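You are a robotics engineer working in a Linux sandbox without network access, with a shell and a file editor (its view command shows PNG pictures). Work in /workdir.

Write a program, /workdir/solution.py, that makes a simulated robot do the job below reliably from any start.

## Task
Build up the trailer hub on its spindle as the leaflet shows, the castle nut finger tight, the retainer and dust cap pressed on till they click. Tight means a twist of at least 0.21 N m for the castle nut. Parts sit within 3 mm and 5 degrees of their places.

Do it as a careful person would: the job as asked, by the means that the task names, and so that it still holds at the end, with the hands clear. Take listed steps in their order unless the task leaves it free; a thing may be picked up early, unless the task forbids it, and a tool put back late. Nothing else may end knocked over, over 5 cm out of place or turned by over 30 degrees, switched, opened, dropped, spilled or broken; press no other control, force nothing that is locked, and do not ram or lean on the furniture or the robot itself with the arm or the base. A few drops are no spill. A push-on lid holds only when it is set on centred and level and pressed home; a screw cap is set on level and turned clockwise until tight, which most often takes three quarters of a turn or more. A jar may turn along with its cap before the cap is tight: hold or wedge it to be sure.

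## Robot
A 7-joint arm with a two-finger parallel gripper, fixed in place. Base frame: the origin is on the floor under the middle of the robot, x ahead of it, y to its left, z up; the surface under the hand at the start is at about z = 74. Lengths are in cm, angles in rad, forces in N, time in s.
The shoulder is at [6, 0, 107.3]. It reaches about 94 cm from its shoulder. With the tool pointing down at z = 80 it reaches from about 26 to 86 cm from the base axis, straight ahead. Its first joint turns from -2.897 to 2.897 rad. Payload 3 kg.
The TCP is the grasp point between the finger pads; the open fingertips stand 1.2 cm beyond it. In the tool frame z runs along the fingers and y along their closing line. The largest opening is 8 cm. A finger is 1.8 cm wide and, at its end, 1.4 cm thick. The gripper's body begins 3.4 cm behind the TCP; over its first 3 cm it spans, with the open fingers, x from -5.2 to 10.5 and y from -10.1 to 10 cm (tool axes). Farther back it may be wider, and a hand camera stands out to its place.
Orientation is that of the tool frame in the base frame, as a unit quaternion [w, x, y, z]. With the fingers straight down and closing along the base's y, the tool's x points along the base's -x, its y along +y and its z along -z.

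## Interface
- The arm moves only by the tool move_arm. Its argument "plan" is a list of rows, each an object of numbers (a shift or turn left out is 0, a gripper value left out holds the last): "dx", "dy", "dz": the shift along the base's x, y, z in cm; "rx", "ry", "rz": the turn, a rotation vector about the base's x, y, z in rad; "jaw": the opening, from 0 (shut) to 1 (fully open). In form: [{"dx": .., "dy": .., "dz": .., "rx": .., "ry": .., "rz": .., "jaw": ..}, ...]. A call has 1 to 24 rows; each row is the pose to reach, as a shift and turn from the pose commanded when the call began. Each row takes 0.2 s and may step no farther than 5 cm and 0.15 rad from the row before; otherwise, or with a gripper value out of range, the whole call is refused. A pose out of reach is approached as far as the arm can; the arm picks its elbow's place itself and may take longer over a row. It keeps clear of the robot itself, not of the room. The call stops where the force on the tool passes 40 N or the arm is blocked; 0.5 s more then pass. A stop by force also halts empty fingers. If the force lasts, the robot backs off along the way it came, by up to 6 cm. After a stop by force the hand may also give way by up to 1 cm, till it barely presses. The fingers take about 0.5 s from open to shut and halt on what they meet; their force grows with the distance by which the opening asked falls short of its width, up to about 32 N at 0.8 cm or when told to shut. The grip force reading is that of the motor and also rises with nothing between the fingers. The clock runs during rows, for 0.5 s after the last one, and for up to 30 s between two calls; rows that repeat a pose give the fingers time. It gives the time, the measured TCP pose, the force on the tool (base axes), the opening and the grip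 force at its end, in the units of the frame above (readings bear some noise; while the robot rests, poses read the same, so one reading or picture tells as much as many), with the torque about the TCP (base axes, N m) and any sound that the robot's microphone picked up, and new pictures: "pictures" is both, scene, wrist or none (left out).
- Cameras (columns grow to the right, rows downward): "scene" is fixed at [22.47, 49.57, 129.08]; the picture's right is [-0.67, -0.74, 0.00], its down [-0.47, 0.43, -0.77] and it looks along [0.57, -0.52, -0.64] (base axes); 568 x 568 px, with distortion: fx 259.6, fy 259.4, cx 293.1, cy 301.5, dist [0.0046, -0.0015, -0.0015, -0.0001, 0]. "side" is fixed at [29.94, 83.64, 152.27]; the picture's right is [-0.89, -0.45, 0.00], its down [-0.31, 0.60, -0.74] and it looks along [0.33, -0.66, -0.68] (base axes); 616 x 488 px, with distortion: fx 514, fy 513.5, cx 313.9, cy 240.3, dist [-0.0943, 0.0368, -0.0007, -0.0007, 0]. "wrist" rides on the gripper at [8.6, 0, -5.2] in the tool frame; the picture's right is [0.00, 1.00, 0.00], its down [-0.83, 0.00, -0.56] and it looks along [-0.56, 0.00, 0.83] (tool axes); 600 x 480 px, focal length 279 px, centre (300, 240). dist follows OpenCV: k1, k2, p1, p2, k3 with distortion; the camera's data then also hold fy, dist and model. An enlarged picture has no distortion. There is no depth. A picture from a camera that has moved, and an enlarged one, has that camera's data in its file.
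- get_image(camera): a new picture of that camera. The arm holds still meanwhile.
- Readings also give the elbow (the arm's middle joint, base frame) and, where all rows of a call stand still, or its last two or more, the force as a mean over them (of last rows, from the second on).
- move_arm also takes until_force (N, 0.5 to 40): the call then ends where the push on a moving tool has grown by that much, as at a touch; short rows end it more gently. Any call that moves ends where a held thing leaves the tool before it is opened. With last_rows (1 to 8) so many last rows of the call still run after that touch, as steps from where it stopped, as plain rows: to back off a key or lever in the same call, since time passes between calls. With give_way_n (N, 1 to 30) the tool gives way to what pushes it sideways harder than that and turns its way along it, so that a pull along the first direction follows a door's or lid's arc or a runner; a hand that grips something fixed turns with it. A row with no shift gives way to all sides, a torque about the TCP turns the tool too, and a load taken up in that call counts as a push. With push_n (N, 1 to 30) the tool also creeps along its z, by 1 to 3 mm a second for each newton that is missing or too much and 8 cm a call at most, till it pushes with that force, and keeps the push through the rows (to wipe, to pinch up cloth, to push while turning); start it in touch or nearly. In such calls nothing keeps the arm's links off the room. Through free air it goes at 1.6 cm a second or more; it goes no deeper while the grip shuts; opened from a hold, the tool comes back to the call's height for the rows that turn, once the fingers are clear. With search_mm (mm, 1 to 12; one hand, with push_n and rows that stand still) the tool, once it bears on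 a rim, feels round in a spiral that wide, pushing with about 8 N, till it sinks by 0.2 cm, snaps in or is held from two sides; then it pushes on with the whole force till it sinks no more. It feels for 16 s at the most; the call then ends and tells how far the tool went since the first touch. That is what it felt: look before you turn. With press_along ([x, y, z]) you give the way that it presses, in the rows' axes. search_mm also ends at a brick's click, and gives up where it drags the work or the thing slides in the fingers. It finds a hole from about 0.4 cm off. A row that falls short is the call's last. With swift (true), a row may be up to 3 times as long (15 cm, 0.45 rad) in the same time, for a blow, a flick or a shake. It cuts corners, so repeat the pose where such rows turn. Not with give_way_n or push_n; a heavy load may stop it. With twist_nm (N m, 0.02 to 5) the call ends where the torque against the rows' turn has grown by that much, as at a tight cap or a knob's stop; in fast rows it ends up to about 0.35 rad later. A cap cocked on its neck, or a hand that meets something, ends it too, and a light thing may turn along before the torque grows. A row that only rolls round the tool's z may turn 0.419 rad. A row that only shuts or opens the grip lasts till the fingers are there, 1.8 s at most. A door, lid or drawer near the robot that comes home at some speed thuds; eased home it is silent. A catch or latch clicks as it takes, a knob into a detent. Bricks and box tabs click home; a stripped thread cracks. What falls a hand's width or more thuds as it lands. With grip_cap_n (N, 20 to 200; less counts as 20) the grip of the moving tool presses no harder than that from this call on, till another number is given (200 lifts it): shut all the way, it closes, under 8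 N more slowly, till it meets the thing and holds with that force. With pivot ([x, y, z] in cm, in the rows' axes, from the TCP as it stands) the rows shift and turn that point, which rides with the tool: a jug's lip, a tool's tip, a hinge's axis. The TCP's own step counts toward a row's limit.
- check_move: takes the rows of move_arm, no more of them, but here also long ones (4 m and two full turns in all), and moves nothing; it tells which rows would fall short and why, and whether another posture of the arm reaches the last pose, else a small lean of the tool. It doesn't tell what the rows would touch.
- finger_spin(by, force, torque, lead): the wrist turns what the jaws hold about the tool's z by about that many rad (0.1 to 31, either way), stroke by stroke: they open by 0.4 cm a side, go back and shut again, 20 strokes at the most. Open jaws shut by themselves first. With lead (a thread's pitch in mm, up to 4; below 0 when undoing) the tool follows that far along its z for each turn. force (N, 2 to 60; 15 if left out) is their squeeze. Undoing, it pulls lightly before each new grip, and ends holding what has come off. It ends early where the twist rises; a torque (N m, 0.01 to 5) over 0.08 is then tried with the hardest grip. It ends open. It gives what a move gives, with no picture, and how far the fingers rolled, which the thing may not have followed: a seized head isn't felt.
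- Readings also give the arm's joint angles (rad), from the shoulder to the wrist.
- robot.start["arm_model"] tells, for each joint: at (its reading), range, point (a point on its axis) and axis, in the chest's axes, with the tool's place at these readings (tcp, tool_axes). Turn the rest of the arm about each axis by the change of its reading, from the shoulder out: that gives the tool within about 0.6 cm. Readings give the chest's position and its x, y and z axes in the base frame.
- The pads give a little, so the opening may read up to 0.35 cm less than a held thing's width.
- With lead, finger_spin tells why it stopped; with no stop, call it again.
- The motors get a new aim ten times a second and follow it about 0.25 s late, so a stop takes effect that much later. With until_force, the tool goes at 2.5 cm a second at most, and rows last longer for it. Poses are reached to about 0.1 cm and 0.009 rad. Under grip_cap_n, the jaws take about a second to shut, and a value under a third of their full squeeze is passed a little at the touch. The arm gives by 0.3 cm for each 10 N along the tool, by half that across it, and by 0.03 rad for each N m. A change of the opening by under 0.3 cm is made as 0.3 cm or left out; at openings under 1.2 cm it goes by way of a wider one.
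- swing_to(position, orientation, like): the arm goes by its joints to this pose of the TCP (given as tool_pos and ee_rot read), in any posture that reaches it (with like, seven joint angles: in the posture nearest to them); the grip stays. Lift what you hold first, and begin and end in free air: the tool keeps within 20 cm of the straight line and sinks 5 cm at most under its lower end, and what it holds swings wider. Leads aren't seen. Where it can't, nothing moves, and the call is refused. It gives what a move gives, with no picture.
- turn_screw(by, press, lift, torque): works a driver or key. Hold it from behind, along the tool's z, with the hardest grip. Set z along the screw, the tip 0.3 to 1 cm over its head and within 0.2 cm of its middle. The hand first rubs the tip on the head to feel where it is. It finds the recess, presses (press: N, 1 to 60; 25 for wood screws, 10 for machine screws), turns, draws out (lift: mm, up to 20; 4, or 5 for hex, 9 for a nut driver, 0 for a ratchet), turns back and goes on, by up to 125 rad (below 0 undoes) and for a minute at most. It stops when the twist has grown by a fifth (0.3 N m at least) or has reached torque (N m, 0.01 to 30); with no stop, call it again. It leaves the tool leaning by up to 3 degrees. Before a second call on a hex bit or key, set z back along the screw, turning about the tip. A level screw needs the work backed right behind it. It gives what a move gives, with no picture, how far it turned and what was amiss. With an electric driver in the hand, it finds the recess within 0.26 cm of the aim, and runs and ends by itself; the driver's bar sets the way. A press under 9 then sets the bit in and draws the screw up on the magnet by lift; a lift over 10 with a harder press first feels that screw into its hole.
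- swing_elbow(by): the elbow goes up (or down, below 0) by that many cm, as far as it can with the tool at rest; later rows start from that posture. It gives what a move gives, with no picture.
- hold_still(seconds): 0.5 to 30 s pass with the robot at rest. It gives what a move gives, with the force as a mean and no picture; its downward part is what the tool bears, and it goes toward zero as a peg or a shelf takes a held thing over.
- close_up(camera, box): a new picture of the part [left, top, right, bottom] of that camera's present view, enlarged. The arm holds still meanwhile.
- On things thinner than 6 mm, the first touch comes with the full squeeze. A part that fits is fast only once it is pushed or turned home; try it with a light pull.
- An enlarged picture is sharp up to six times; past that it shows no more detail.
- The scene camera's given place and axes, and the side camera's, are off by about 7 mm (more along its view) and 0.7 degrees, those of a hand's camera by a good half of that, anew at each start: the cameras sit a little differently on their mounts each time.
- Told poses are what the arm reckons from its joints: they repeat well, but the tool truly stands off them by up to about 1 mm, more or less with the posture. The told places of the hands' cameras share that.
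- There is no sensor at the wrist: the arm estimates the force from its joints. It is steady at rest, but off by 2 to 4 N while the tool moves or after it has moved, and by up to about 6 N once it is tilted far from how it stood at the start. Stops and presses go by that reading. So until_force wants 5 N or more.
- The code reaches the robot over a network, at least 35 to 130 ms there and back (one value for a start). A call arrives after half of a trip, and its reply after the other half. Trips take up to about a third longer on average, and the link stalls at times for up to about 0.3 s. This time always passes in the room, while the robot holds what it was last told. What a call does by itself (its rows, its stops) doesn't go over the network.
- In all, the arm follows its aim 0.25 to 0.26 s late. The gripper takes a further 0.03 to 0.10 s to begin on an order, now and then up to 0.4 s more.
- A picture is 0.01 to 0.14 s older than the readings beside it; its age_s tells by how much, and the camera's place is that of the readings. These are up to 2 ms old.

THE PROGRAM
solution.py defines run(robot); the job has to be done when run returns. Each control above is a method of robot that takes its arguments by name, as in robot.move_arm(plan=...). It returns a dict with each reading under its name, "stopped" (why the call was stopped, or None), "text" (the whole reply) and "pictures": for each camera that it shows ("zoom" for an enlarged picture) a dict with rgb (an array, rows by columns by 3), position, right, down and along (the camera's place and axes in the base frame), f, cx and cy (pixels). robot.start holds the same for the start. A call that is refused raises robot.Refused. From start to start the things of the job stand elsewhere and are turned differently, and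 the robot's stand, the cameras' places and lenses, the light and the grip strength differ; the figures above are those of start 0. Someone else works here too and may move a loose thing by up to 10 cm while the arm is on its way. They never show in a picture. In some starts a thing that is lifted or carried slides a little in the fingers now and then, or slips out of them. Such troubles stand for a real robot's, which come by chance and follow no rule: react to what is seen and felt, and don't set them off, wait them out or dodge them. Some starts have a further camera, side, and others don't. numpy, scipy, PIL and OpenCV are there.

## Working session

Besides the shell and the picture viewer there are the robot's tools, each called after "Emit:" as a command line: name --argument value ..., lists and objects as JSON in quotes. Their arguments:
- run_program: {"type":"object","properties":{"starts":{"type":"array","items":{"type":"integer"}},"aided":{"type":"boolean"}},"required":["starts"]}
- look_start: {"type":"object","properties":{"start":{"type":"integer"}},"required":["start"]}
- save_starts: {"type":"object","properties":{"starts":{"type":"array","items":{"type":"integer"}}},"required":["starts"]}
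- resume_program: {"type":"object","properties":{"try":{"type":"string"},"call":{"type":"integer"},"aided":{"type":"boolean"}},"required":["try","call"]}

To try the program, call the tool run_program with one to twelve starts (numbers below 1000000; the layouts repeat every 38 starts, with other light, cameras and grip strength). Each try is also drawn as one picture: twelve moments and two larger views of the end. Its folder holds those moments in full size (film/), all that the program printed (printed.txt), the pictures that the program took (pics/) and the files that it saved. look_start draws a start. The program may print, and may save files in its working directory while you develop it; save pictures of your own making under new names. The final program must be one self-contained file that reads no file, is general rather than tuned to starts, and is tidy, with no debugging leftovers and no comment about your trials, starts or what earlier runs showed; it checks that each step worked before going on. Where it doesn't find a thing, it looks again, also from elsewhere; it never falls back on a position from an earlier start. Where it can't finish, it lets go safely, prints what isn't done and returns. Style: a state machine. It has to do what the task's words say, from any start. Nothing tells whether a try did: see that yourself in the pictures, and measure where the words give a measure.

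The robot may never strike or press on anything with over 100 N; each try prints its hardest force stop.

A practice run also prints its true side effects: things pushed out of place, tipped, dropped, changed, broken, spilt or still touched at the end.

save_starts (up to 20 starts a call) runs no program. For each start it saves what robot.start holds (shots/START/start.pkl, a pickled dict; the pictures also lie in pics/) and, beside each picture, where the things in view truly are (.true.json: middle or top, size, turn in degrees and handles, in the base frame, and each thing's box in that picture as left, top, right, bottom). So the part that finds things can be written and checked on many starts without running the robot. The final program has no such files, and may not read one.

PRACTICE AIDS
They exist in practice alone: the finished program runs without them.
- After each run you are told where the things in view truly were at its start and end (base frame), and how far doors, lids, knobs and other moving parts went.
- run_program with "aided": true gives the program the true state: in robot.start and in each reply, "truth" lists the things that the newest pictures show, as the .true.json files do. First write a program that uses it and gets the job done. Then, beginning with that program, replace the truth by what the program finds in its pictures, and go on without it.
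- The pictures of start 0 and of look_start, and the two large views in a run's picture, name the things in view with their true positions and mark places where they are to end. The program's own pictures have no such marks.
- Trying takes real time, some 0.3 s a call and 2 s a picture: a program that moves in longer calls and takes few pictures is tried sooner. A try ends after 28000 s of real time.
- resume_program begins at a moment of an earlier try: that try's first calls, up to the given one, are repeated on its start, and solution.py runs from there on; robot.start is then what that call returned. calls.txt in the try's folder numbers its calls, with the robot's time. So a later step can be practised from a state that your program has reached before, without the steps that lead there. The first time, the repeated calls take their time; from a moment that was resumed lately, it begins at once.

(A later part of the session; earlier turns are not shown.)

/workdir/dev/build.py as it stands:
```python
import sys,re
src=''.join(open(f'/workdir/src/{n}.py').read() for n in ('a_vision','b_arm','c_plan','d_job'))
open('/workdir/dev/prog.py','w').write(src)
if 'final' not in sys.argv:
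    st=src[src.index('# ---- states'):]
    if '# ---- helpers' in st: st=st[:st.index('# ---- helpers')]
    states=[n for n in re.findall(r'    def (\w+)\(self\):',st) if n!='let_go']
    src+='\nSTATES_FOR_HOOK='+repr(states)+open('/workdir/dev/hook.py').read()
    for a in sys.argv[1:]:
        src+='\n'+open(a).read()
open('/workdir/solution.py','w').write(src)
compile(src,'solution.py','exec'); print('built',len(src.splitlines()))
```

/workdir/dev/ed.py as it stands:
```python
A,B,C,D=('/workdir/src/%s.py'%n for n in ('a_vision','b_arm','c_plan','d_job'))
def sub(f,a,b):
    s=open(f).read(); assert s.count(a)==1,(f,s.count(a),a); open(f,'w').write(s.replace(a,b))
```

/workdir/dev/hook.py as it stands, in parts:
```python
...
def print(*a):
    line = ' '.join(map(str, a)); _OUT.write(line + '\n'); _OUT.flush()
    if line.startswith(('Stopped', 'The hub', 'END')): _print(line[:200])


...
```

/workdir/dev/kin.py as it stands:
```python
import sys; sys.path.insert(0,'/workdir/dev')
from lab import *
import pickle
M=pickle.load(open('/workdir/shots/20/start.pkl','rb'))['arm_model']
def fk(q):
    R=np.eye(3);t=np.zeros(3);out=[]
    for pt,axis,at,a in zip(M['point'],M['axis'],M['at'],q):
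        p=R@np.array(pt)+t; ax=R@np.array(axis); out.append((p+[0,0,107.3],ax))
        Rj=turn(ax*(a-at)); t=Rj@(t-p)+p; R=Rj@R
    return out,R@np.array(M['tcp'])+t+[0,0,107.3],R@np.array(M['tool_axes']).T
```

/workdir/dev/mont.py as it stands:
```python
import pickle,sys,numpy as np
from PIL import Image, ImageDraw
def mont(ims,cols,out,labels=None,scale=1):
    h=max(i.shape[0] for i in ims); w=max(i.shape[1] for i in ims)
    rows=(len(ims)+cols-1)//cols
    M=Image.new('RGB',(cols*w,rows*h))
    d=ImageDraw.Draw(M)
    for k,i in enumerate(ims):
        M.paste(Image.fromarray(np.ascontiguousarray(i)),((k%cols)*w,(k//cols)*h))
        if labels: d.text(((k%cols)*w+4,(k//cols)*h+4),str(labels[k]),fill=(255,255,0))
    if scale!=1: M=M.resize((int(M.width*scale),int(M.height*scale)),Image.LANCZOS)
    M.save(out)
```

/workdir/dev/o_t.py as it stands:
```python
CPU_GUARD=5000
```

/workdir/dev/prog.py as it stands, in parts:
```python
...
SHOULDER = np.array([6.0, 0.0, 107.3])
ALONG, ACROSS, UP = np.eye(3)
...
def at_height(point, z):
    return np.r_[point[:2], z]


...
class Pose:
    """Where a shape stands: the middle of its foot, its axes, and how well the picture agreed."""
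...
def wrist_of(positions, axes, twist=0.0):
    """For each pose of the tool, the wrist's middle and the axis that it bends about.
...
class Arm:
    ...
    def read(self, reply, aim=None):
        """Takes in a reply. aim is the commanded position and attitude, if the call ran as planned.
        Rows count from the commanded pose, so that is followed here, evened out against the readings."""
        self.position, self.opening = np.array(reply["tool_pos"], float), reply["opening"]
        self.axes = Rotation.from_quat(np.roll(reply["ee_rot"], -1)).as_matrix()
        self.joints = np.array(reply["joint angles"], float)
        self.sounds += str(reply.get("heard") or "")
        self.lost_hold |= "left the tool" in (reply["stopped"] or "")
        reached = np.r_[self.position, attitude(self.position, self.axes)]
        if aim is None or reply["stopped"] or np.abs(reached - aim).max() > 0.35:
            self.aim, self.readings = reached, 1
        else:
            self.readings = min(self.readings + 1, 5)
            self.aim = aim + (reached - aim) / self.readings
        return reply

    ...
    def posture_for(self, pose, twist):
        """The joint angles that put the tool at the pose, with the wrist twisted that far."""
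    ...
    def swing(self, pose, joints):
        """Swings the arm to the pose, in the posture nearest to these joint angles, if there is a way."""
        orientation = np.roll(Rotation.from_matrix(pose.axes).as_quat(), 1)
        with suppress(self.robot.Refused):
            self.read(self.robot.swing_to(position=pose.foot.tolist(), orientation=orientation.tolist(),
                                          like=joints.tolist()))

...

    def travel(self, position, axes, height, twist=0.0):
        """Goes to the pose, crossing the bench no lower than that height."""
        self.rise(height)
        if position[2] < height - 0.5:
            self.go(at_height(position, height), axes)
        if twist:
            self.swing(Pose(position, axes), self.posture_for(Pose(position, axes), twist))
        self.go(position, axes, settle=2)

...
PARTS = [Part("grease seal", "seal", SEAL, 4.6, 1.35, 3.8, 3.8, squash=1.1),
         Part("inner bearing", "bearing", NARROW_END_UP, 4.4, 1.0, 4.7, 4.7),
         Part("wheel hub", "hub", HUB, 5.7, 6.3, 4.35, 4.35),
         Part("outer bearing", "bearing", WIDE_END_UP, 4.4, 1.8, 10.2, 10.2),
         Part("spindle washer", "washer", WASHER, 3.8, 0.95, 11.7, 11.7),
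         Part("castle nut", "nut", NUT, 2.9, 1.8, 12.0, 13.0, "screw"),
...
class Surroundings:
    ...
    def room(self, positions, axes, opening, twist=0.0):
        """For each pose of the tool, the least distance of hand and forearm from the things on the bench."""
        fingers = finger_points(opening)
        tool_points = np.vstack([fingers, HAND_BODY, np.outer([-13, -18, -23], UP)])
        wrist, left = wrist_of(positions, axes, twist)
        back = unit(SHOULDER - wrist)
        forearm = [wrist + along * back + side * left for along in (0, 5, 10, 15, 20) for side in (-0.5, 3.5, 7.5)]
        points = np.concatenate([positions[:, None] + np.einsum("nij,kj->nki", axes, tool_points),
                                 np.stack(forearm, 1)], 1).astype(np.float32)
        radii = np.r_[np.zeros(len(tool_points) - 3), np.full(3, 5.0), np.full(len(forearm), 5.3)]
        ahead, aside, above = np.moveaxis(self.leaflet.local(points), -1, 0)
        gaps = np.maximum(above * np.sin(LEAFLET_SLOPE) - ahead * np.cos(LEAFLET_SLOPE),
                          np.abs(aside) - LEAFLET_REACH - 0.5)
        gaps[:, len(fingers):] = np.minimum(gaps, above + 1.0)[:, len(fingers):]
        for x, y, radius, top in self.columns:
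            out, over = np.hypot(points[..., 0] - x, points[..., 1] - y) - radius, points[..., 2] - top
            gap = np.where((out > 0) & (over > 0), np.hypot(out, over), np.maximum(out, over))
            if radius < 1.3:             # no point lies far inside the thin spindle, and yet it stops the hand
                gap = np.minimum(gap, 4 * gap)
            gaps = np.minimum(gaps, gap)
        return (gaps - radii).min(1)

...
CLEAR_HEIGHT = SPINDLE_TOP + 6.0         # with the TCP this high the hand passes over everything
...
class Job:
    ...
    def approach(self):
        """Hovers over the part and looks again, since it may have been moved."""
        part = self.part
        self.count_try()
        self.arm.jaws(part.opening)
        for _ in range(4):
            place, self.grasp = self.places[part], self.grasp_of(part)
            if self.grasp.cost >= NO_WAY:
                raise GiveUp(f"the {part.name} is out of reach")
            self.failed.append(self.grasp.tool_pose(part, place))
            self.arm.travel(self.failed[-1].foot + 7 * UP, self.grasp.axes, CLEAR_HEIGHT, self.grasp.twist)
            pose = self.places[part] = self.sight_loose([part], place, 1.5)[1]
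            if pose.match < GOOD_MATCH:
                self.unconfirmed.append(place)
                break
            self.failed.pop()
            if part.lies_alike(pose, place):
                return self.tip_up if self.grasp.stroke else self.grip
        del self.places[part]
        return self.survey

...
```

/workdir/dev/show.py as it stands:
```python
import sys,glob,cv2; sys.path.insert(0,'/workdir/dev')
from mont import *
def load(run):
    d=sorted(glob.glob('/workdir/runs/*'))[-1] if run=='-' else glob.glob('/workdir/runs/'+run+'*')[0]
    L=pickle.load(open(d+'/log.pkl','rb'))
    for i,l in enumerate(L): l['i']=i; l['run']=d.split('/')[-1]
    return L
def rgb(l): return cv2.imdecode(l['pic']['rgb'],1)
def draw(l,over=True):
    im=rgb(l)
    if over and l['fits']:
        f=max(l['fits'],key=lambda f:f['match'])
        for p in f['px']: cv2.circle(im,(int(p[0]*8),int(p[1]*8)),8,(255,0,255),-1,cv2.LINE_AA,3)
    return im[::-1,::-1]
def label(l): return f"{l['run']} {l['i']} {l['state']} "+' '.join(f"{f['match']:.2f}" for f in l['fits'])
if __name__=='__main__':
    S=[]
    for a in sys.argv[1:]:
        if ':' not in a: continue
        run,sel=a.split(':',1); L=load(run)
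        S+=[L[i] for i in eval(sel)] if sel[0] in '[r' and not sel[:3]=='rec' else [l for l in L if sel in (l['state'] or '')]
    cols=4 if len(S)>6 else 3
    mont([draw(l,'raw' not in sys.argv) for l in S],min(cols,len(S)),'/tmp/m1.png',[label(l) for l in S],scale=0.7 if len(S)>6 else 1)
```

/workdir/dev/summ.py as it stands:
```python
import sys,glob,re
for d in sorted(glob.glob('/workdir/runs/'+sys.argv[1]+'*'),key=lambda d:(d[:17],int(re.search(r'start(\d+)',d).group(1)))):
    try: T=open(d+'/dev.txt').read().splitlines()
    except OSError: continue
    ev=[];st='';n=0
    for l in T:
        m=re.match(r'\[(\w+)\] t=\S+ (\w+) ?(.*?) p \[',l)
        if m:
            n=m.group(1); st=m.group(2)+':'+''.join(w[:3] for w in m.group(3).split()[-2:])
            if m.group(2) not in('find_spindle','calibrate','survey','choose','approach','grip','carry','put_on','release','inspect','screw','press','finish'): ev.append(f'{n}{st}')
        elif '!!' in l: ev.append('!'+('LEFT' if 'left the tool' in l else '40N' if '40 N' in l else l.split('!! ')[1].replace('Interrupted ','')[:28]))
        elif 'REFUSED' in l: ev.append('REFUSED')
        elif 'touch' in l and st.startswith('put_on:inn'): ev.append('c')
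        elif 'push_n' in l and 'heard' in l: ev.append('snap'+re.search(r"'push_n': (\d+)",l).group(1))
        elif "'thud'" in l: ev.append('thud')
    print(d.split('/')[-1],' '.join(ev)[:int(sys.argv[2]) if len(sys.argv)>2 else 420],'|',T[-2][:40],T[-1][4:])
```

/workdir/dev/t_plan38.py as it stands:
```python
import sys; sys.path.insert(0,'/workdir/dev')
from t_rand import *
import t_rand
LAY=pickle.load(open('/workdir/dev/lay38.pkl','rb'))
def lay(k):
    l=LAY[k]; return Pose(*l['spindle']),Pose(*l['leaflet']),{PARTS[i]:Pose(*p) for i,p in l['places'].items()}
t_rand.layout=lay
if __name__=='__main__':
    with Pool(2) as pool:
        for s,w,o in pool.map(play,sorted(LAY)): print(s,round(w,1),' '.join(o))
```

```bash
cd /workdir; cat > /tmp/t.py <<'E'
import sys; sys.path.insert(0,'/workdir/dev')
from kin import *
def rep(run,i):
    l=load(run)[i]; sp=l['spindle'][0]; q=l['joints']['joint angles']; o,p,R=fk(q); W=o[5][0]; a6=o[5][1]; a5=o[4][1]
    Wm,h=wrist_of(p[None],R[None]); Wm=Wm[0]; K=p-20.7*R[:,2]
    psi=np.arctan2(np.cross(K-Wm,K-W)@R[:,2],(K-Wm)@(K-W))
    F=np.array([a5,a6,np.cross(a5,a6)])
    print(run,l['state'],p,np.array(q),'psi %.2f'%psi,'W',W,'stretch %.1f'%np.linalg.norm(W-SHOULDER))
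    for z in (87.1,85.5,83,80,77.8): print('   spindle z',z,'in forearm frame (a5,a6,n)',F@(at_height(sp,z)-W))
    print({PARTS[k].name:v[0] for k,v in l['places'].items()})
rep('116_start269',30); rep('116_start29',30); rep('113_start67',26); rep('114_start29',31)
E
python /tmp/t.py; python dev/show.py "116_start269:[30]" raw; ls runs/116_start269/film
```

```text
116_start269 grip castle nut [80.19 47.17 77.55] [ 0.29  1.49  0.5   0.81 -0.8   0.19 -2.93] psi -0.44 W [65.27 32.78 86.28] stretch 70.9
   spindle z 87.1 in forearm frame (a5,a6,n) [ 1.83 12.48  4.68]
   spindle z 85.5 in forearm frame (a5,a6,n) [ 2.75 12.72  3.39]
   spindle z 83 in forearm frame (a5,a6,n) [ 4.18 13.1   1.37]
   spindle z 80 in forearm frame (a5,a6,n) [ 5.9  13.56 -1.04]
   spindle z 77.8 in forearm frame (a5,a6,n) [ 7.16 13.89 -2.81]
{'nut retainer': array([53.08, 33.04, 74.1 ]), 'spindle washer': array([78.73, 23.34, 75.65]), 'wheel hub': array([42.88, 67.63, 74.01]), 'castle nut': array([80.22, 47.07, 73.98]), 'dust cap': array([69.86, 35.02, 74.07]), 'outer bearing': array([61.5 , 28.96, 74.03])}
116_start29 grip inner bearing [90.32 24.07 76.73] [ 0.09  1.46  0.29  0.81 -0.76  0.15 -2.7 ] psi -0.44 W [71.91 14.87 85.81] stretch 70.9
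   spindle z 87.1 in forearm frame (a5,a6,n) [2.87 7.01 6.98]
   spindle z 85.5 in forearm frame (a5,a6,n) [3.85 7.48 5.8 ]
   spindle z 83 in forearm frame (a5,a6,n) [5.37 8.23 3.96]
   spindle z 80 in forearm frame (a5,a6,n) [7.19 9.13 1.76]
   spindle z 77.8 in forearm frame (a5,a6,n) [8.53 9.79 0.14]
{'nut retainer': array([84.91, 31.13, 74.07]), 'spindle washer': array([56.94,  1.32, 75.65]), 'wheel hub': array([58.56, 29.43, 74.01]), 'castle nut': array([77.23, 13.51, 74.  ]), 'dust cap': array([72.9 , 40.82, 74.1 ]), 'outer bearing': array([65.74, 14.9 , 74.07]), 'inner bearing': array([90.73, 24.19, 74.05])}
113_start67 grip inner bearing [90.39 24.09 76.8 ] [ 0.09  1.46  0.31  0.8  -0.77  0.16 -2.7 ] psi -0.44 W [71.99 14.94 85.97] stretch 70.9
   spindle z 87.1 in forearm frame (a5,a6,n) [2.96 7.04 6.71]
   spindle z 85.5 in forearm frame (a5,a6,n) [3.92 7.51 5.53]
   spindle z 83 in forearm frame (a5,a6,n) [5.43 8.25 3.67]
   spindle z 80 in forearm frame (a5,a6,n) [7.23 9.13 1.45]
   spindle z 77.8 in forearm frame (a5,a6,n) [ 8.56  9.78 -0.19]
{'nut retainer': array([84.95, 31.09, 74.05]), 'spindle washer': array([57.02,  1.29, 75.68]), 'wheel hub': array([58.62, 29.38, 74.02]), 'castle nut': array([77.32, 13.47, 73.97]), 'dust cap': array([72.95, 40.77, 74.09]), 'outer bearing': array([65.82, 14.85, 74.07]), 'inner bearing': array([90.73, 24.12, 74.04])}
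114_start29 approach inner bearing [90.47 24.3  82.88] [ 0.48  1.26 -0.34  1.03 -0.05  0.14 -2.62] psi -0.04 W [70.52 19.52 92.12] stretch 69.1
   spindle z 87.1 in forearm frame (a5,a6,n) [5.5  5.59 0.48]
   spindle z 85.5 in forearm frame (a5,a6,n) [ 6.48  6.16 -0.65]
   spindle z 83 in forearm frame (a5,a6,n) [ 8.01  7.05 -2.42]
   spindle z 80 in forearm frame (a5,a6,n) [ 9.85  8.11 -4.53]
   spindle z 77.8 in forearm frame (a5,a6,n) [11.2   8.9  -6.09]
{'nut retainer': array([84.94, 31.14, 74.07]), 'spindle washer': array([57.  ,  1.32, 75.65]), 'wheel hub': array([58.6 , 29.43, 74.01]), 'castle nut': array([77.27, 13.52, 74.  ]), 'dust cap': array([72.94, 40.82, 74.09]), 'outer bearing': array([65.79, 14.91, 74.06]), 'inner bearing': array([90.72, 24.19, 74.07])}
00_0s.png
01_27s.png
02_53s.png
03_72s.png
04_96s.png
05_124s.png
06_157s.png
07_197s.png
08_249s.png
09_296s.png
10_474s.png
11_559s.png
```

```bash
cd /workdir; cat > /tmp/e3.py <<'E'
import sys; sys.path.insert(0,'/workdir/dev')
from ed import *
sub(B,'''    def travel(self, position, axes, height, twist=0.0):
        """Goes to the pose, crossing the bench no lower than that height."""''','''    def travel(self, position, axes, height, posture=None):
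        """Goes to the pose, crossing the bench no lower than that height. It arrives in a posture like that one."""''')
sub(B,'''        if twist:
            self.swing(Pose(position, axes), self.posture_for(Pose(position, axes), twist))
''','''        if posture is not None:
            self.swing(Pose(position, axes), posture)
''')
sub(D,'''            self.arm.travel(self.failed[-1].foot + 7 * UP, self.grasp.axes, CLEAR_HEIGHT, self.grasp.twist)''',
'''            posture = self.arm.posture_for(self.failed[-1], self.grasp.twist) if self.grasp.twist else None
            self.arm.travel(self.failed[-1].foot + 7 * UP, self.grasp.axes, CLEAR_HEIGHT, posture)''')
sub(C,'''for side in (-0.5, 3.5, 7.5)]''','''for side in (-0.5, 3, 6, 9)]''')
E
python /tmp/e3.py; python dev/build.py final; time python dev/t_plan38.py
```

```text
built 1637
0 1.1 washer(t-0.00 r1.2)> nut(t0.12 r2.1)>
1 1.9 
2 1.2 nut(t0.22 r1.5)> hub(t0.33 r4.0)>
3 1.1 cap(t0.22 r2.0)>* nut(t0.58 r1.1 TW0.25)>
4 2.0 seal(t-0.55 r2.5)> nut(t-0.00 r2.5)>
10 1.4 inner(t-0.44 r3.6)>
11 1.5 inner(t0.22 r3.3)> retainer(t-0.00 r1.5)> hub(t0.22 r4.9)>
12 2.0 nut(t-0.00 r2.0)> retainer(t-0.00 r2.2)> hub(t0.42 r7.2)>
13 1.9 nut(t-0.00 r1.9)>
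14 2.0 hub(t-0.00 r6.6)>* nut(t-0.00 r2.8)> retainer(t-0.00 r2.3)>
15 0.9 hub(t-0.00 r1.6)>* seal(t0.22 r0.9)> nut(t-0.33 r1.9)> retainer(t-0.00 r2.6)>
16 1.7 retainer(t-0.00 r2.7)> hub(t0.33 r7.9)>
17 1.6 inner(t-0.78 r1.7)>
20 2.0 inner(t0.12 r2.5)> cap(t0.58 r2.0)>
21 1.5 nut(t-0.00 r1.5)>
22 1.7 cap(t-0.22 r1.8)>
23 1.1 retainer(t-0.00 r1.5)> cap(t-0.22 r1.1)>
24 1.8 inner(t-0.12 r1.8)> retainer(t0.12 r4.8)>
25 2.2 nut(t-0.00 r3.3)> retainer(t-0.00 r2.4)> hub(t0.42 r6.2)>
26 0.8 
27 1.9 nut(t-0.00 r2.2)>
29 -0.0 inner(t-0.78 r-0.0 TW-0.50@88 leaf[-6. -7.] sp[18. -1.])> outer(t-0.00 r2.1)> nut(t-0.00 r3.6)> retainer(t-0.33 r0.9 TW0.25)>
real	1m12.061s
user	2m12.768s
sys	0m5.846s
```

```bash
cd /workdir; python dev/build.py dev/o_t.py; rm -rf src_v8; cp -r src src_v8
```

```text
built 1763
```

Emit:
run_program --starts '[181,219,307,66,68,69,70,71,72,73,74,75]'

```text
start 181: the program ran to its end; ended at 717 s after 344 calls; force stops 0; side effects: none; picture: runs/117_start181/film.png
truly, at the start (base frame, cm): grease seal middle [59.3, 51.3, 74.4], turned -107.0 degrees; taper bearing middle [90.7, 24.1, 74.7], turned 152.0 degrees; wheel hub middle [58.6, 29.4, 78.0], turned 11.0 degrees; taper bearing middle [65.8, 14.9, 74.8], turned 128.0 degrees; spindle washer middle [57.0, 1.2, 75.7], turned 59.0 degrees; castle nut middle [77.2, 13.5, 74.9], turned -178.0 degrees; nut retainer middle [85.0, 31.1, 74.5], turned -113.0 degrees; dust cap middle [73.0, 40.9, 75.6], turned 15.0 degrees; washer rest middle [57.0, 1.2, 74.8], turned -31.0 degrees
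truly, at the end (base frame, cm): grease seal middle [73.0, 25.0, 78.2], turned -144.0 degrees; taper bearing middle [73.0, 25.0, 79.5], turned -19.0 degrees; wheel hub middle [73.0, 25.0, 82.4], turned 4.0 degrees; taper bearing middle [73.0, 25.0, 85.0], turned 43.0 degrees; spindle washer middle [73.0, 25.0, 85.9], turned 96.0 degrees; castle nut middle [73.0, 25.0, 86.9], turned 137.0 degrees; nut retainer middle [73.0, 25.0, 88.0], turned 67.0 degrees; dust cap middle [73.0, 25.0, 87.5], turned 94.0 degrees; leaflet middle [105.7, 31.6, 87.3], turned -89.0 degrees
The hub is built up.
END t 716.9 calls 344 pictures 84 cpu 63

start 219: the program ran to its end; ended at 661 s after 336 calls; force stops 0; side effects: none; picture: runs/117_start219/film.png
truly, at the start (base frame, cm): grease seal middle [59.3, 51.3, 74.4], turned -107.0 degrees; taper bearing middle [90.7, 24.1, 74.7], turned 152.0 degrees; wheel hub middle [58.6, 29.4, 78.0], turned 11.0 degrees; taper bearing middle [65.8, 14.9, 74.8], turned 128.0 degrees; spindle washer middle [57.0, 1.2, 75.7], turned 59.0 degrees; castle nut middle [77.2, 13.5, 74.9], turned -178.0 degrees; nut retainer middle [85.0, 31.1, 74.5], turned -113.0 degrees; dust cap middle [73.0, 40.9, 75.6], turned 15.0 degrees; washer rest middle [57.0, 1.2, 74.8], turned -31.0 degrees
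truly, at the end (base frame, cm): grease seal middle [73.0, 25.0, 78.2], turned -173.0 degrees; taper bearing middle [73.0, 25.0, 79.5], turned 0.0 degrees; wheel hub middle [72.9, 25.0, 82.4], turned 22.0 degrees; taper bearing middle [73.0, 25.0, 85.0], turned 54.0 degrees; spindle washer middle [73.0, 25.0, 85.9], turned 112.0 degrees; castle nut middle [73.0, 25.0, 86.9], turned 99.0 degrees; nut retainer middle [73.0, 25.0, 88.0], turned -84.0 degrees; dust cap middle [72.9, 25.0, 87.4], turned 95.0 degrees; leaflet middle [105.7, 31.6, 87.3], turned -89.0 degrees
The hub is built up.
END t 660.5 calls 336 pictures 86 cpu 52

start 307: the program ran to its end; ended at 555 s after 276 calls; force stops 0; side effects: none; picture: runs/117_start307/film.png
truly, at the start (base frame, cm): grease seal middle [26.3, 52.5, 74.4], turned 145.0 degrees; taper bearing middle [45.5, 38.4, 74.7], turned -41.0 degrees; wheel hub middle [42.9, 67.7, 78.0], turned 139.0 degrees; taper bearing middle [61.6, 29.0, 74.8], turned 113.0 degrees; spindle washer middle [78.9, 23.4, 75.7], turned 103.0 degrees; castle nut middle [80.2, 47.1, 74.9], turned -51.0 degrees; nut retainer middle [53.2, 33.1, 74.5], turned -17.0 degrees; dust cap middle [70.0, 35.1, 75.6], turned -154.0 degrees
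truly, at the end (base frame, cm): grease seal middle [58.7, 44.5, 78.2], turned 103.0 degrees; taper bearing middle [58.7, 44.5, 79.5], turned -45.0 degrees; wheel hub middle [58.7, 44.6, 82.4], turned 130.0 degrees; taper bearing middle [58.7, 44.5, 85.0], turned 81.0 degrees; spindle washer middle [58.6, 44.5, 85.9], turned 130.0 degrees; castle nut middle [58.7, 44.5, 86.9], turned -62.0 degrees; nut retainer middle [58.7, 44.5, 88.0], turned -42.0 degrees; dust cap middle [58.7, 44.6, 87.4], turned 128.0 degrees; leaflet middle [82.2, 67.3, 87.3], turned -44.0 degrees
The hub is built up.
END t 554.6 calls 276 pictures 70 cpu 34

start 66: the program ran to its end; ended at 468 s after 222 calls; force stops 0; side effects: none; picture: runs/117_start66/film.png
truly, at the start (base frame, cm): grease seal middle [62.4, 51.8, 74.4], turned 28.0 degrees; taper bearing middle [52.9, 24.2, 74.7], turned 60.0 degrees; wheel hub middle [67.2, 38.1, 78.0], turned 49.0 degrees; taper bearing middle [51.5, 14.3, 74.8], turned 103.0 degrees; spindle washer middle [51.8, 0.1, 75.7], turned 126.0 degrees; castle nut middle [69.1, 10.2, 74.9], turned 159.0 degrees; nut retainer middle [75.1, 13.1, 74.5], turned -163.0 degrees; dust cap middle [77.6, -5.1, 75.6], turned 35.0 degrees
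truly, at the end (base frame, cm): grease seal middle [68.0, 25.0, 78.2], turned 119.0 degrees; taper bearing middle [68.0, 25.0, 79.5], turned 45.0 degrees; wheel hub middle [68.0, 25.0, 82.4], turned 22.0 degrees; taper bearing middle [68.0, 25.0, 85.0], turned 115.0 degrees; spindle washer middle [68.0, 25.0, 85.9], turned 111.0 degrees; castle nut middle [68.0, 25.0, 86.9], turned 99.0 degrees; nut retainer middle [68.0, 25.0, 88.0], turned 102.0 degrees; dust cap middle [68.0, 25.0, 87.4], turned 61.0 degrees; leaflet middle [98.2, 19.7, 87.3], turned -86.0 degrees
The hub is built up.
END t 467.6 calls 222 pictures 59 cpu 32

start 68: the program ran to its end; ended at 679 s after 307 calls; force stops 0; side effects: none; picture: runs/117_start68/film.png
truly, at the start (base frame, cm): grease seal middle [51.5, 28.8, 74.4], turned 27.0 degrees; taper bearing middle [65.3, 48.5, 74.7], turned -43.0 degrees; wheel hub middle [46.1, 57.2, 78.0], turned -114.0 degrees; taper bearing middle [74.7, 17.4, 74.8], turned 72.0 degrees; spindle washer middle [74.7, 8.8, 75.7], turned 83.0 degrees; castle nut middle [60.1, 38.6, 74.9], turned -126.0 degrees; nut retainer middle [63.4, 10.3, 74.5], turned 173.0 degrees; dust cap middle [82.9, 31.5, 75.6], turned -156.0 degrees
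truly, at the end (base frame, cm): grease seal middle [68.0, 35.0, 78.2], turned 78.0 degrees; taper bearing middle [68.0, 35.0, 79.5], turned -67.0 degrees; wheel hub middle [68.1, 35.0, 82.4], turned -152.0 degrees; taper bearing middle [68.0, 35.0, 85.0], turned 22.0 degrees; spindle washer middle [68.0, 35.0, 85.9], turned 120.0 degrees; castle nut middle [68.0, 35.0, 86.9], turned -127.0 degrees; nut retainer middle [68.0, 35.0, 88.0], turned -166.0 degrees; dust cap middle [68.1, 35.0, 87.4], turned 46.0 degrees; leaflet middle [100.6, 42.6, 87.3], turned -87.0 degrees; washer rest middle [74.7, 8.8, 74.8], turned -7.0 degrees
The hub is built up.
END t 679.1 calls 306 pictures 78 cpu 117

start 69: the program ran to its end; ended at 826 s after 392 calls; force stops 1, the hardest at 40 N; side effects: none; picture: runs/117_start69/film.png
truly, at the start (base frame, cm): grease seal middle [52.2, 22.0, 74.4], turned 21.0 degrees; taper bearing middle [78.8, 32.6, 74.7], turned 88.0 degrees; wheel hub middle [65.8, 47.0, 78.0], turned -166.0 degrees; taper bearing middle [56.4, 6.8, 74.8], turned 69.0 degrees; spindle washer middle [75.5, 9.8, 75.7], turned 108.0 degrees; castle nut middle [59.6, -11.9, 74.9], turned -141.0 degrees; nut retainer middle [80.9, 19.2, 74.5], turned 4.0 degrees; dust cap middle [75.7, -3.7, 75.6], turned 135.0 degrees
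truly, at the end (base frame, cm): grease seal middle [68.0, 25.0, 78.2], turned -23.0 degrees; taper bearing middle [68.0, 25.0, 79.5], turned 70.0 degrees; wheel hub middle [68.0, 25.0, 82.4], turned -163.0 degrees; taper bearing middle [68.0, 25.0, 85.0], turned 85.0 degrees; spindle washer middle [68.0, 25.1, 85.9], turned 111.0 degrees; castle nut middle [68.0, 25.0, 86.9], turned -102.0 degrees; nut retainer middle [68.0, 25.0, 88.0], turned -111.0 degrees; dust cap middle [68.0, 25.0, 87.5], turned 172.0 degrees; washer rest middle [75.5, 9.8, 74.8], turned 18.0 degrees; leaflet middle [98.2, 16.2, 87.3], turned -95.0 degrees
The hub is built up.
END t 826.2 calls 392 pictures 105 cpu 97

start 70: the program ran to its end; ended at 603 s after 321 calls; force stops 0; side effects: none; picture: runs/117_start70/film.png
truly, at the start (base frame, cm): grease seal middle [69.3, 15.0, 74.4], turned 150.0 degrees; taper bearing middle [59.7, 63.0, 74.7], turned -155.0 degrees; wheel hub middle [70.0, 48.8, 78.0], turned -31.0 degrees; taper bearing middle [56.4, 13.5, 74.8], turned 64.0 degrees; spindle washer middle [53.3, 4.2, 75.7], turned 124.0 degrees; castle nut middle [77.1, -4.2, 74.9], turned 104.0 degrees; nut retainer middle [53.6, 25.0, 74.5], turned 85.0 degrees; dust cap middle [84.0, 5.6, 75.6], turned -12.0 degrees; washer rest middle [53.3, 4.2, 74.8], turned 34.0 degrees
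truly, at the end (base frame, cm): grease seal middle [63.0, 30.0, 78.2], turned 116.0 degrees; taper bearing middle [63.0, 30.0, 79.5], turned 157.0 degrees; wheel hub middle [63.0, 30.0, 82.4], turned -62.0 degrees; taper bearing middle [63.0, 30.0, 85.0], turned 67.0 degrees; spindle washer middle [63.0, 30.0, 85.9], turned 118.0 degrees; castle nut middle [63.0, 30.0, 86.9], turned 108.0 degrees; nut retainer middle [63.0, 30.0, 88.0], turned 85.0 degrees; dust cap middle [63.0, 30.0, 87.4], turned -33.0 degrees; leaflet middle [91.6, 35.7, 87.3], turned -89.0 degrees; washer rest middle [53.3, 4.2, 74.8], turned 34.0 degrees
The hub is built up.
END t 602.6 calls 321 pictures 90 cpu 50

start 71: the program ran to its end; ended at 876 s after 391 calls; force stops 0; side effects: none; picture: runs/117_start71/film.png
truly, at the start (base frame, cm): grease seal middle [47.0, 16.1, 74.4], turned -59.0 degrees; taper bearing middle [52.4, 37.4, 74.7], turned 151.0 degrees; wheel hub middle [73.1, 46.1, 78.0], turned -154.0 degrees; taper bearing middle [52.7, 2.3, 74.8], turned 62.0 degrees; spindle washer middle [43.6, -1.5, 75.7], turned 103.0 degrees; castle nut middle [70.5, 3.0, 74.9], turned 65.0 degrees; nut retainer middle [56.9, -6.2, 74.5], turned -142.0 degrees; dust cap middle [74.4, 16.0, 75.6], turned -126.0 degrees; washer rest middle [43.6, -1.5, 74.8], turned 13.0 degrees
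truly, at the end (base frame, cm): grease seal middle [63.0, 20.0, 78.2], turned -63.0 degrees; taper bearing middle [63.0, 20.0, 79.5], turned 135.0 degrees; wheel hub middle [63.1, 20.0, 82.4], turned -162.0 degrees; taper bearing middle [63.0, 20.0, 85.0], turned 69.0 degrees; spindle washer middle [63.0, 20.0, 85.9], turned 111.0 degrees; castle nut middle [63.0, 20.0, 86.9], turned 100.0 degrees; nut retainer middle [63.0, 20.0, 88.0], turned -116.0 degrees; dust cap middle [63.1, 20.0, 87.4], turned -82.0 degrees; leaflet middle [95.2, 26.5, 87.3], turned -93.0 degrees
The hub is built up.
END t 876.1 calls 391 pictures 112 cpu 309

start 72: the program ran to its end; ended at 508 s after 239 calls; force stops 0; side effects: none; picture: runs/117_start72/film.png
truly, at the start (base frame, cm): grease seal middle [48.3, 66.1, 74.4], turned -113.0 degrees; taper bearing middle [46.6, 54.3, 74.7], turned -132.0 degrees; wheel hub middle [33.3, 41.8, 78.0], turned -142.0 degrees; taper bearing middle [66.5, 30.5, 74.8], turned 108.0 degrees; spindle washer middle [68.4, 16.9, 75.7], turned 137.0 degrees; castle nut middle [73.2, 52.0, 74.9], turned 45.0 degrees; nut retainer middle [78.4, 32.3, 74.5], turned -97.0 degrees; dust cap middle [43.7, 27.8, 75.6], turned -44.0 degrees
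truly, at the end (base frame, cm): grease seal middle [58.7, 44.6, 78.2], turned -134.0 degrees; taper bearing middle [58.7, 44.5, 79.5], turned -135.0 degrees; wheel hub middle [58.6, 44.5, 82.4], turned -140.0 degrees; taper bearing middle [58.7, 44.5, 85.0], turned 65.0 degrees; spindle washer middle [58.7, 44.5, 85.9], turned 133.0 degrees; castle nut middle [58.7, 44.5, 86.9], turned -2.0 degrees; nut retainer middle [58.7, 44.5, 88.0], turned -81.0 degrees; dust cap middle [58.6, 44.5, 87.4], turned -40.0 degrees; leaflet middle [77.6, 73.3, 87.3], turned -45.0 degrees
The hub is built up.
END t 507.8 calls 239 pictures 63 cpu 33

start 73: the program ran to its end; ended at 547 s after 279 calls; force stops 0; side effects: none; picture: runs/117_start73/film.png
truly, at the start (base frame, cm): grease seal middle [74.9, 41.1, 74.4], turned 139.0 degrees; taper bearing middle [76.9, 28.3, 74.7], turned 27.0 degrees; wheel hub middle [44.8, 47.8, 78.0], turned 131.0 degrees; taper bearing middle [59.2, 6.0, 74.8], turned 58.0 degrees; spindle washer middle [48.5, -3.7, 75.7], turned 121.0 degrees; castle nut middle [75.5, -3.6, 74.9], turned -64.0 degrees; nut retainer middle [75.8, 10.7, 74.5], turned 18.0 degrees; dust cap middle [40.3, 21.2, 75.6], turned 61.0 degrees
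truly, at the end (base frame, cm): grease seal middle [63.0, 20.0, 78.2], turned 120.0 degrees; taper bearing middle [63.0, 20.0, 79.5], turned 45.0 degrees; wheel hub middle [63.0, 20.0, 82.4], turned 111.0 degrees; taper bearing middle [62.9, 20.0, 85.0], turned 24.0 degrees; spindle washer middle [63.0, 20.0, 85.9], turned 121.0 degrees; castle nut middle [63.0, 20.0, 86.9], turned -77.0 degrees; nut retainer middle [63.0, 20.0, 88.0], turned -90.0 degrees; dust cap middle [63.0, 20.0, 87.4], turned 48.0 degrees; leaflet middle [93.7, 11.7, 87.3], turned -90.0 degrees; washer rest middle [48.5, -3.7, 74.8], turned 31.0 degrees
The hub is built up.
END t 546.9 calls 279 pictures 73 cpu 38

start 74: the program ran to its end; ended at 729 s after 337 calls; force stops 0; side effects: none; picture: runs/117_start74/film.png
truly, at the start (base frame, cm): grease seal middle [82.9, 21.4, 74.4], turned 89.0 degrees; taper bearing middle [54.3, 8.1, 74.7], turned -150.0 degrees; wheel hub middle [72.5, 9.3, 78.0], turned 160.0 degrees; taper bearing middle [62.8, -23.4, 74.8], turned 103.0 degrees; spindle washer middle [50.8, -27.3, 75.7], turned 69.0 degrees; castle nut middle [58.7, -1.2, 74.9], turned 34.0 degrees; nut retainer middle [55.8, -7.9, 74.5], turned 136.0 degrees; dust cap middle [80.1, -11.0, 75.6], turned -38.0 degrees
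truly, at the end (base frame, cm): grease seal middle [68.0, -5.0, 78.2], turned 77.0 degrees; taper bearing middle [68.0, -5.0, 79.5], turned 113.0 degrees; wheel hub middle [67.9, -5.0, 82.4], turned 85.0 degrees; taper bearing middle [68.0, -4.9, 85.0], turned 119.0 degrees; spindle washer middle [68.1, -5.0, 85.9], turned 86.0 degrees; castle nut middle [68.0, -5.0, 86.9], turned 15.0 degrees; nut retainer middle [68.0, -5.0, 88.0], turned 126.0 degrees; dust cap middle [67.9, -5.0, 87.4], turned -169.0 degrees; leaflet middle [100.9, -6.4, 87.3], turned -91.0 degrees
The hub is built up.
END t 728.7 calls 337 pictures 87 cpu 123

start 75: the program ran to its end; ended at 534 s after 280 calls; force stops 0; side effects: none; picture: runs/117_start75/film.png
truly, at the start (base frame, cm): grease seal middle [63.8, 36.7, 74.4], turned 62.0 degrees; taper bearing middle [75.5, 32.0, 74.7], turned -46.0 degrees; wheel hub middle [66.0, 50.5, 78.0], turned 156.0 degrees; taper bearing middle [59.6, 11.4, 74.8], turned 123.0 degrees; spindle washer middle [69.4, 5.5, 75.7], turned 64.0 degrees; castle nut middle [74.5, 16.4, 74.9], turned -137.0 degrees; nut retainer middle [54.1, 20.6, 74.5], turned 18.0 degrees; dust cap middle [63.7, -8.4, 75.6], turned -108.0 degrees
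truly, at the end (base frame, cm): grease seal middle [63.0, 25.0, 78.2], turned -49.0 degrees; taper bearing middle [63.0, 25.0, 79.5], turned -23.0 degrees; wheel hub middle [63.0, 25.0, 82.4], turned 114.0 degrees; taper bearing middle [63.0, 25.0, 85.0], turned 91.0 degrees; spindle washer middle [63.0, 25.0, 85.9], turned 121.0 degrees; castle nut middle [63.0, 25.0, 86.9], turned 101.0 degrees; nut retainer middle [63.0, 25.0, 88.0], turned 39.0 degrees; dust cap middle [63.0, 25.0, 87.4], turned -77.0 degrees; washer rest middle [69.4, 5.5, 74.8], turned -26.0 degrees; leaflet middle [93.8, 22.4, 87.3], turned -86.0 degrees
The hub is built up.
END t 533.9 calls 280 pictures 75 cpu 38
```

```bash
cd /workdir; python dev/summ.py 117 700; for s in 181 219 307 66 68 69 70 71 72 73 74 75; do grep -H -E "twist -?0\.[1-9]|blocked|REFUSED" runs/117_start$s/dev.txt | cut -c1-210; done
```

```text
117_start66 16find_leaflet:gresea c snap30 snap20 | The hub is built up. t 467.6 calls 222 pictures 59 cpu 32
117_start68 16find_leaflet:gresea !the fingers missed the part 40recover:gresea 101set_down:casnut thud !LEFT 102recover:casnut 121set_down:casnut 212set_down:casnut snap30 REFUSED snap20 | The hub is built up. t 679.1 calls 306 pictures 78 cpu 117
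117_start69 16find_leaflet:gresea 49recover:gresea 49set_down:gresea !the part isn't there 65recover:gresea 103set_down:innbea thud !LEFT 104recover:innbea 119set_down:innbea thud !LEFT 121recover:innbea 137set_down:innbea 173set_down:innbea c 220set_down:spiwas snap30 !LEFT 364recover:duscap snap10 | The hub is built up. t 826.2 calls 392 pictures 105 cpu 97
117_start70 16find_leaflet:gresea !the fingers missed the part 46recover:gresea 86set_down:innbea 132set_down:nutret 154set_down:whehub !the part isn't there 241recover:casnut snap30 snap30 | The hub is built up. t 602.6 calls 321 pictures 90 cpu 50
117_start71 16find_leaflet:gresea 95set_down:duscap 116set_down:whehub !LEFT 117recover:whehub 140set_down:whehub 200take_off:outbea !the fingers missed the part 206recover:outbea 214take_off:outbea !the fingers missed the part 220recover:outbea snap20 thud !LEFT 312recover:duscap 330set_down:duscap 356set_down:duscap snap20 | The hub is built up. t 876.1 calls 391 pictures 112 cpu 309
117_start72 16find_leaflet:gresea 87set_down:casnut snap30 snap10 | The hub is built up. t 507.8 calls 239 pictures 63 cpu 33
117_start73 17find_leaflet:gresea 42set_down:gresea c !LEFT 181recover:casnut thud !LEFT 222recover:nutret snap30 snap30 | The hub is built up. t 546.9 calls 279 pictures 73 cpu 38
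117_start74 16find_leaflet:gresea !the hand met something 35recover:gresea 50set_down:whehub 71set_down:gresea 138set_down:casnut thud !LEFT 161recover:whehub 171tip_up:whehub 186tip_up:whehub snap20 snap20 | The hub is built up. t 728.7 calls 337 pictures 87 cpu 123
117_start75 16find_leaflet:gresea !LEFT 66recover:innbea thud !LEFT 82recover:innbea !the part isn't there 116recover:nutret thud !LEFT 226recover:nutret snap30 snap10 | The hub is built up. t 533.9 calls 280 pictures 75 cpu 38
117_start181 16find_leaflet:gresea 66set_down:innbea thud !LEFT 68recover:innbea 85set_down:innbea 129set_down:outbea 151set_down:casnut 174set_down:nutret thud !LEFT 198recover:whehub snap20 snap30 | The hub is built up. t 716.9 calls 344 pictures 84 cpu 63
117_start219 17find_leaflet:gresea thud 50recover:gresea 50set_down:gresea 95set_down:innbea !LEFT 141recover:outbea 156set_down:outbea 185set_down:nutret snap20 snap10 | The hub is built up. t 660.5 calls 336 pictures 86 cpu 52
117_start307 16find_leaflet:gresea !LEFT 66recover:innbea 150set_down:duscap 173set_down:casnut !LEFT 196recover:casnut snap30 snap20 | The hub is built up. t 554.6 calls 276 pictures 70 cpu 34
runs/117_start181/dev.txt:    grasp roll 3.14 tilt -0.78 shift [-0.37 -0.11  0.54] cost 24.6 direct False twist -0.5 q [-0.12  1.39  0.68  0.93 -1.32  0.32 -2.48]
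runs/117_start181/dev.txt:    grasp roll 2.88 tilt -0.33 shift [-0.4  -0.05  0.83] cost 11.6 direct False twist 0.25 q [-0.04  1.42  1.    0.85 -1.28  0.99 -2.47]
runs/117_start219/dev.txt:    grasp roll 3.14 tilt -0.78 shift [-0.37 -0.11  0.54] cost 23.8 direct False twist -0.5 q [-0.16  1.42  0.78  0.93 -1.45  0.35 -2.45]
runs/117_start307/dev.txt:    grasp roll 0.38 tilt 0.58 shift [-0.47 -0.65  0.91] cost 14.9 direct False twist 0.25 q [ 0.76  1.28 -0.42  0.87  0.98  0.62 -0.9 ]
runs/117_start68/dev.txt:    grasp roll 2.88 tilt -0.22 shift [0.  0.  0.8] cost 8.0 direct True twist 0.25 q [-0.01  1.39  0.99  0.83 -1.16  1.11 -2.53]
runs/117_start68/dev.txt:   REFUSED swing_to it found no way there; nothing moved
```

```bash
cd /workdir; awk '/^\[18[0-9]\]/{p=1} /^\[23[0-9]\]/{p=0} p' runs/117_start71/dev.txt | cut -c1-200; echo; grep -n -i -B6 -A6 "passed\|40 N" runs/117_start69/dev.txt | cut -c1-200 | head -60
```

```text
[180] t=367.5 grip outer bearing p [52.73  2.31 82.86] op 6.41
    fit[62] WIDE_END_UP [52.77  2.23 73.91] tilt 0.0 m 0.93 
[186] t=377.7 carry outer bearing p [52.75  2.21 77.68] op 4.27 held [-0.04  0.    1.76] [ 0. -0. -1.]
    fit[63] WIDE_END_UP [62.99 19.94 90.41] tilt 0.0 m 0.95 
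[189] t=381.4 put_on outer bearing p [63.01 20.   92.11] op 4.27 held [ 0.03 -0.05  1.7 ] [ 0. -0. -1.]
[191] t=385.8 release outer bearing p [63.08 20.1  87.66] op 4.27 held [ 0.03 -0.05  1.7 ] [ 0. -0. -1.]
[193] t=387.6 inspect outer bearing p [63.07 20.09 87.67] op 6.66
    fit[64] WIDE_END_UP [62.92 20.06 85.5 ] tilt 2.7 m 0.56 
    fit[65] WIDE_END_UP [63.03 19.96 84.87] tilt 12.2 m 0.87 
    fit[66] WIDE_END_UP [63.17 20.09 85.02] tilt 1.3 m 0.51 
    fit[67] WIDE_END_UP [63.04 19.85 85.04] tilt 12.1 m 0.87 
[200] t=399.2 take_off outer bearing p [63.1  19.99 94.1 ] op 6.66
   !! Interrupted the fingers missed the part
[206] t=420.2 recover outer bearing p [62.79 20.37 87.61] op 2.66
[208] t=422.5 inspect outer bearing p [63.13 19.94 93.21] op 6.68
    fit[68] WIDE_END_UP [62.94 19.86 85.32] tilt 0.8 m 0.45 
    fit[69] WIDE_END_UP [63.03 19.99 84.89] tilt 13.6 m 0.84 
    fit[70] WIDE_END_UP [63.13 20.08 84.74] tilt 2.1 m 0.41 
    fit[71] WIDE_END_UP [63.03 19.92 85.05] tilt 15.5 m 0.91 
[214] t=434.0 take_off outer bearing p [63.08 19.96 94.08] op 6.68
   !! Interrupted the fingers missed the part
[220] t=452.6 recover outer bearing p [63.2  19.86 87.79] op 1.82
[222] t=454.7 inspect outer bearing p [63.17 19.79 93.1 ] op 6.71
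    fit[72] WIDE_END_UP [63.08 19.96 84.22] tilt 0.2 m 0.95 
[224] t=457.1 survey outer bearing p [63.08 19.99 94.09] op 6.71
[226] t=459.8 choose outer bearing p [ 39.01  19.96 109.99] op 6.71
[226] t=459.8 approach spindle washer p [ 39.01  19.96 109.99] op 6.71
    fit[74] WASHER [43.59 -1.53 75.59] tilt 0.0 m 0.92 
    grasp roll 0.23 tilt -0.00 shift [0.  0.  0.8] cost 0.1 direct True twist 0.0 q [-0.24  0.04  0.2   2.8  -0.04  0.3  -0.21]

138-[210] t=354.8 approach spindle washer p [ 44.06  24.87 109.97] op 6.67
139-    fit[67] WASHER [75.53  9.74 75.59] tilt 0.0 m 0.84 
140-    grasp roll 0.14 tilt -0.00 shift [0.  0.  0.8] cost 0.0 direct True twist 0.0 q [ 0.34  0.77 -0.24  1.57  0.23  0.83 -0.27]
141-[214] t=360.5 grip spindle washer p [75.41  9.82 83.59] op 5.77
142-    fit[68] WASHER [75.52  9.73 75.63] tilt 0.0 m 0.96 
143-[220] t=371.4 set_down spindle washer p [75.54  9.72 78.63] op 3.68 held [0.02 0.   1.  ] [-0. -0. -1.]
144:      224 move_arm {'until_force': 6} p [45.76, 15.46, 75.3] F [-0.8, -0.8, 0.9] op 3.68 {'row 14: the force on the tool passed its limit at 40 N (the readings
145-[227] t=383.1 survey spindle washer p [45.79 15.46 78.21] op 6.06
146-    fit[70] WASHER [45.79 15.49 74.05] tilt 0.0 m 0.70 
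147-[231] t=386.6 choose spindle washer p [ 44.07  24.96 110.02] op 6.06
148-[231] t=386.6 approach wheel hub p [ 44.07  24.96 110.02] op 6.06
149-    fit[71] HUB [65.88 46.92 73.98] tilt 0.0 m 0.91 
150-    grasp roll -0.42 tilt -0.00 shift [0.  0.  2.3] cost 0.1 direct True twist 0.0 q [ 0.69  0.91 -0.03  1.2   0.03  1.04  0.4 ]
```

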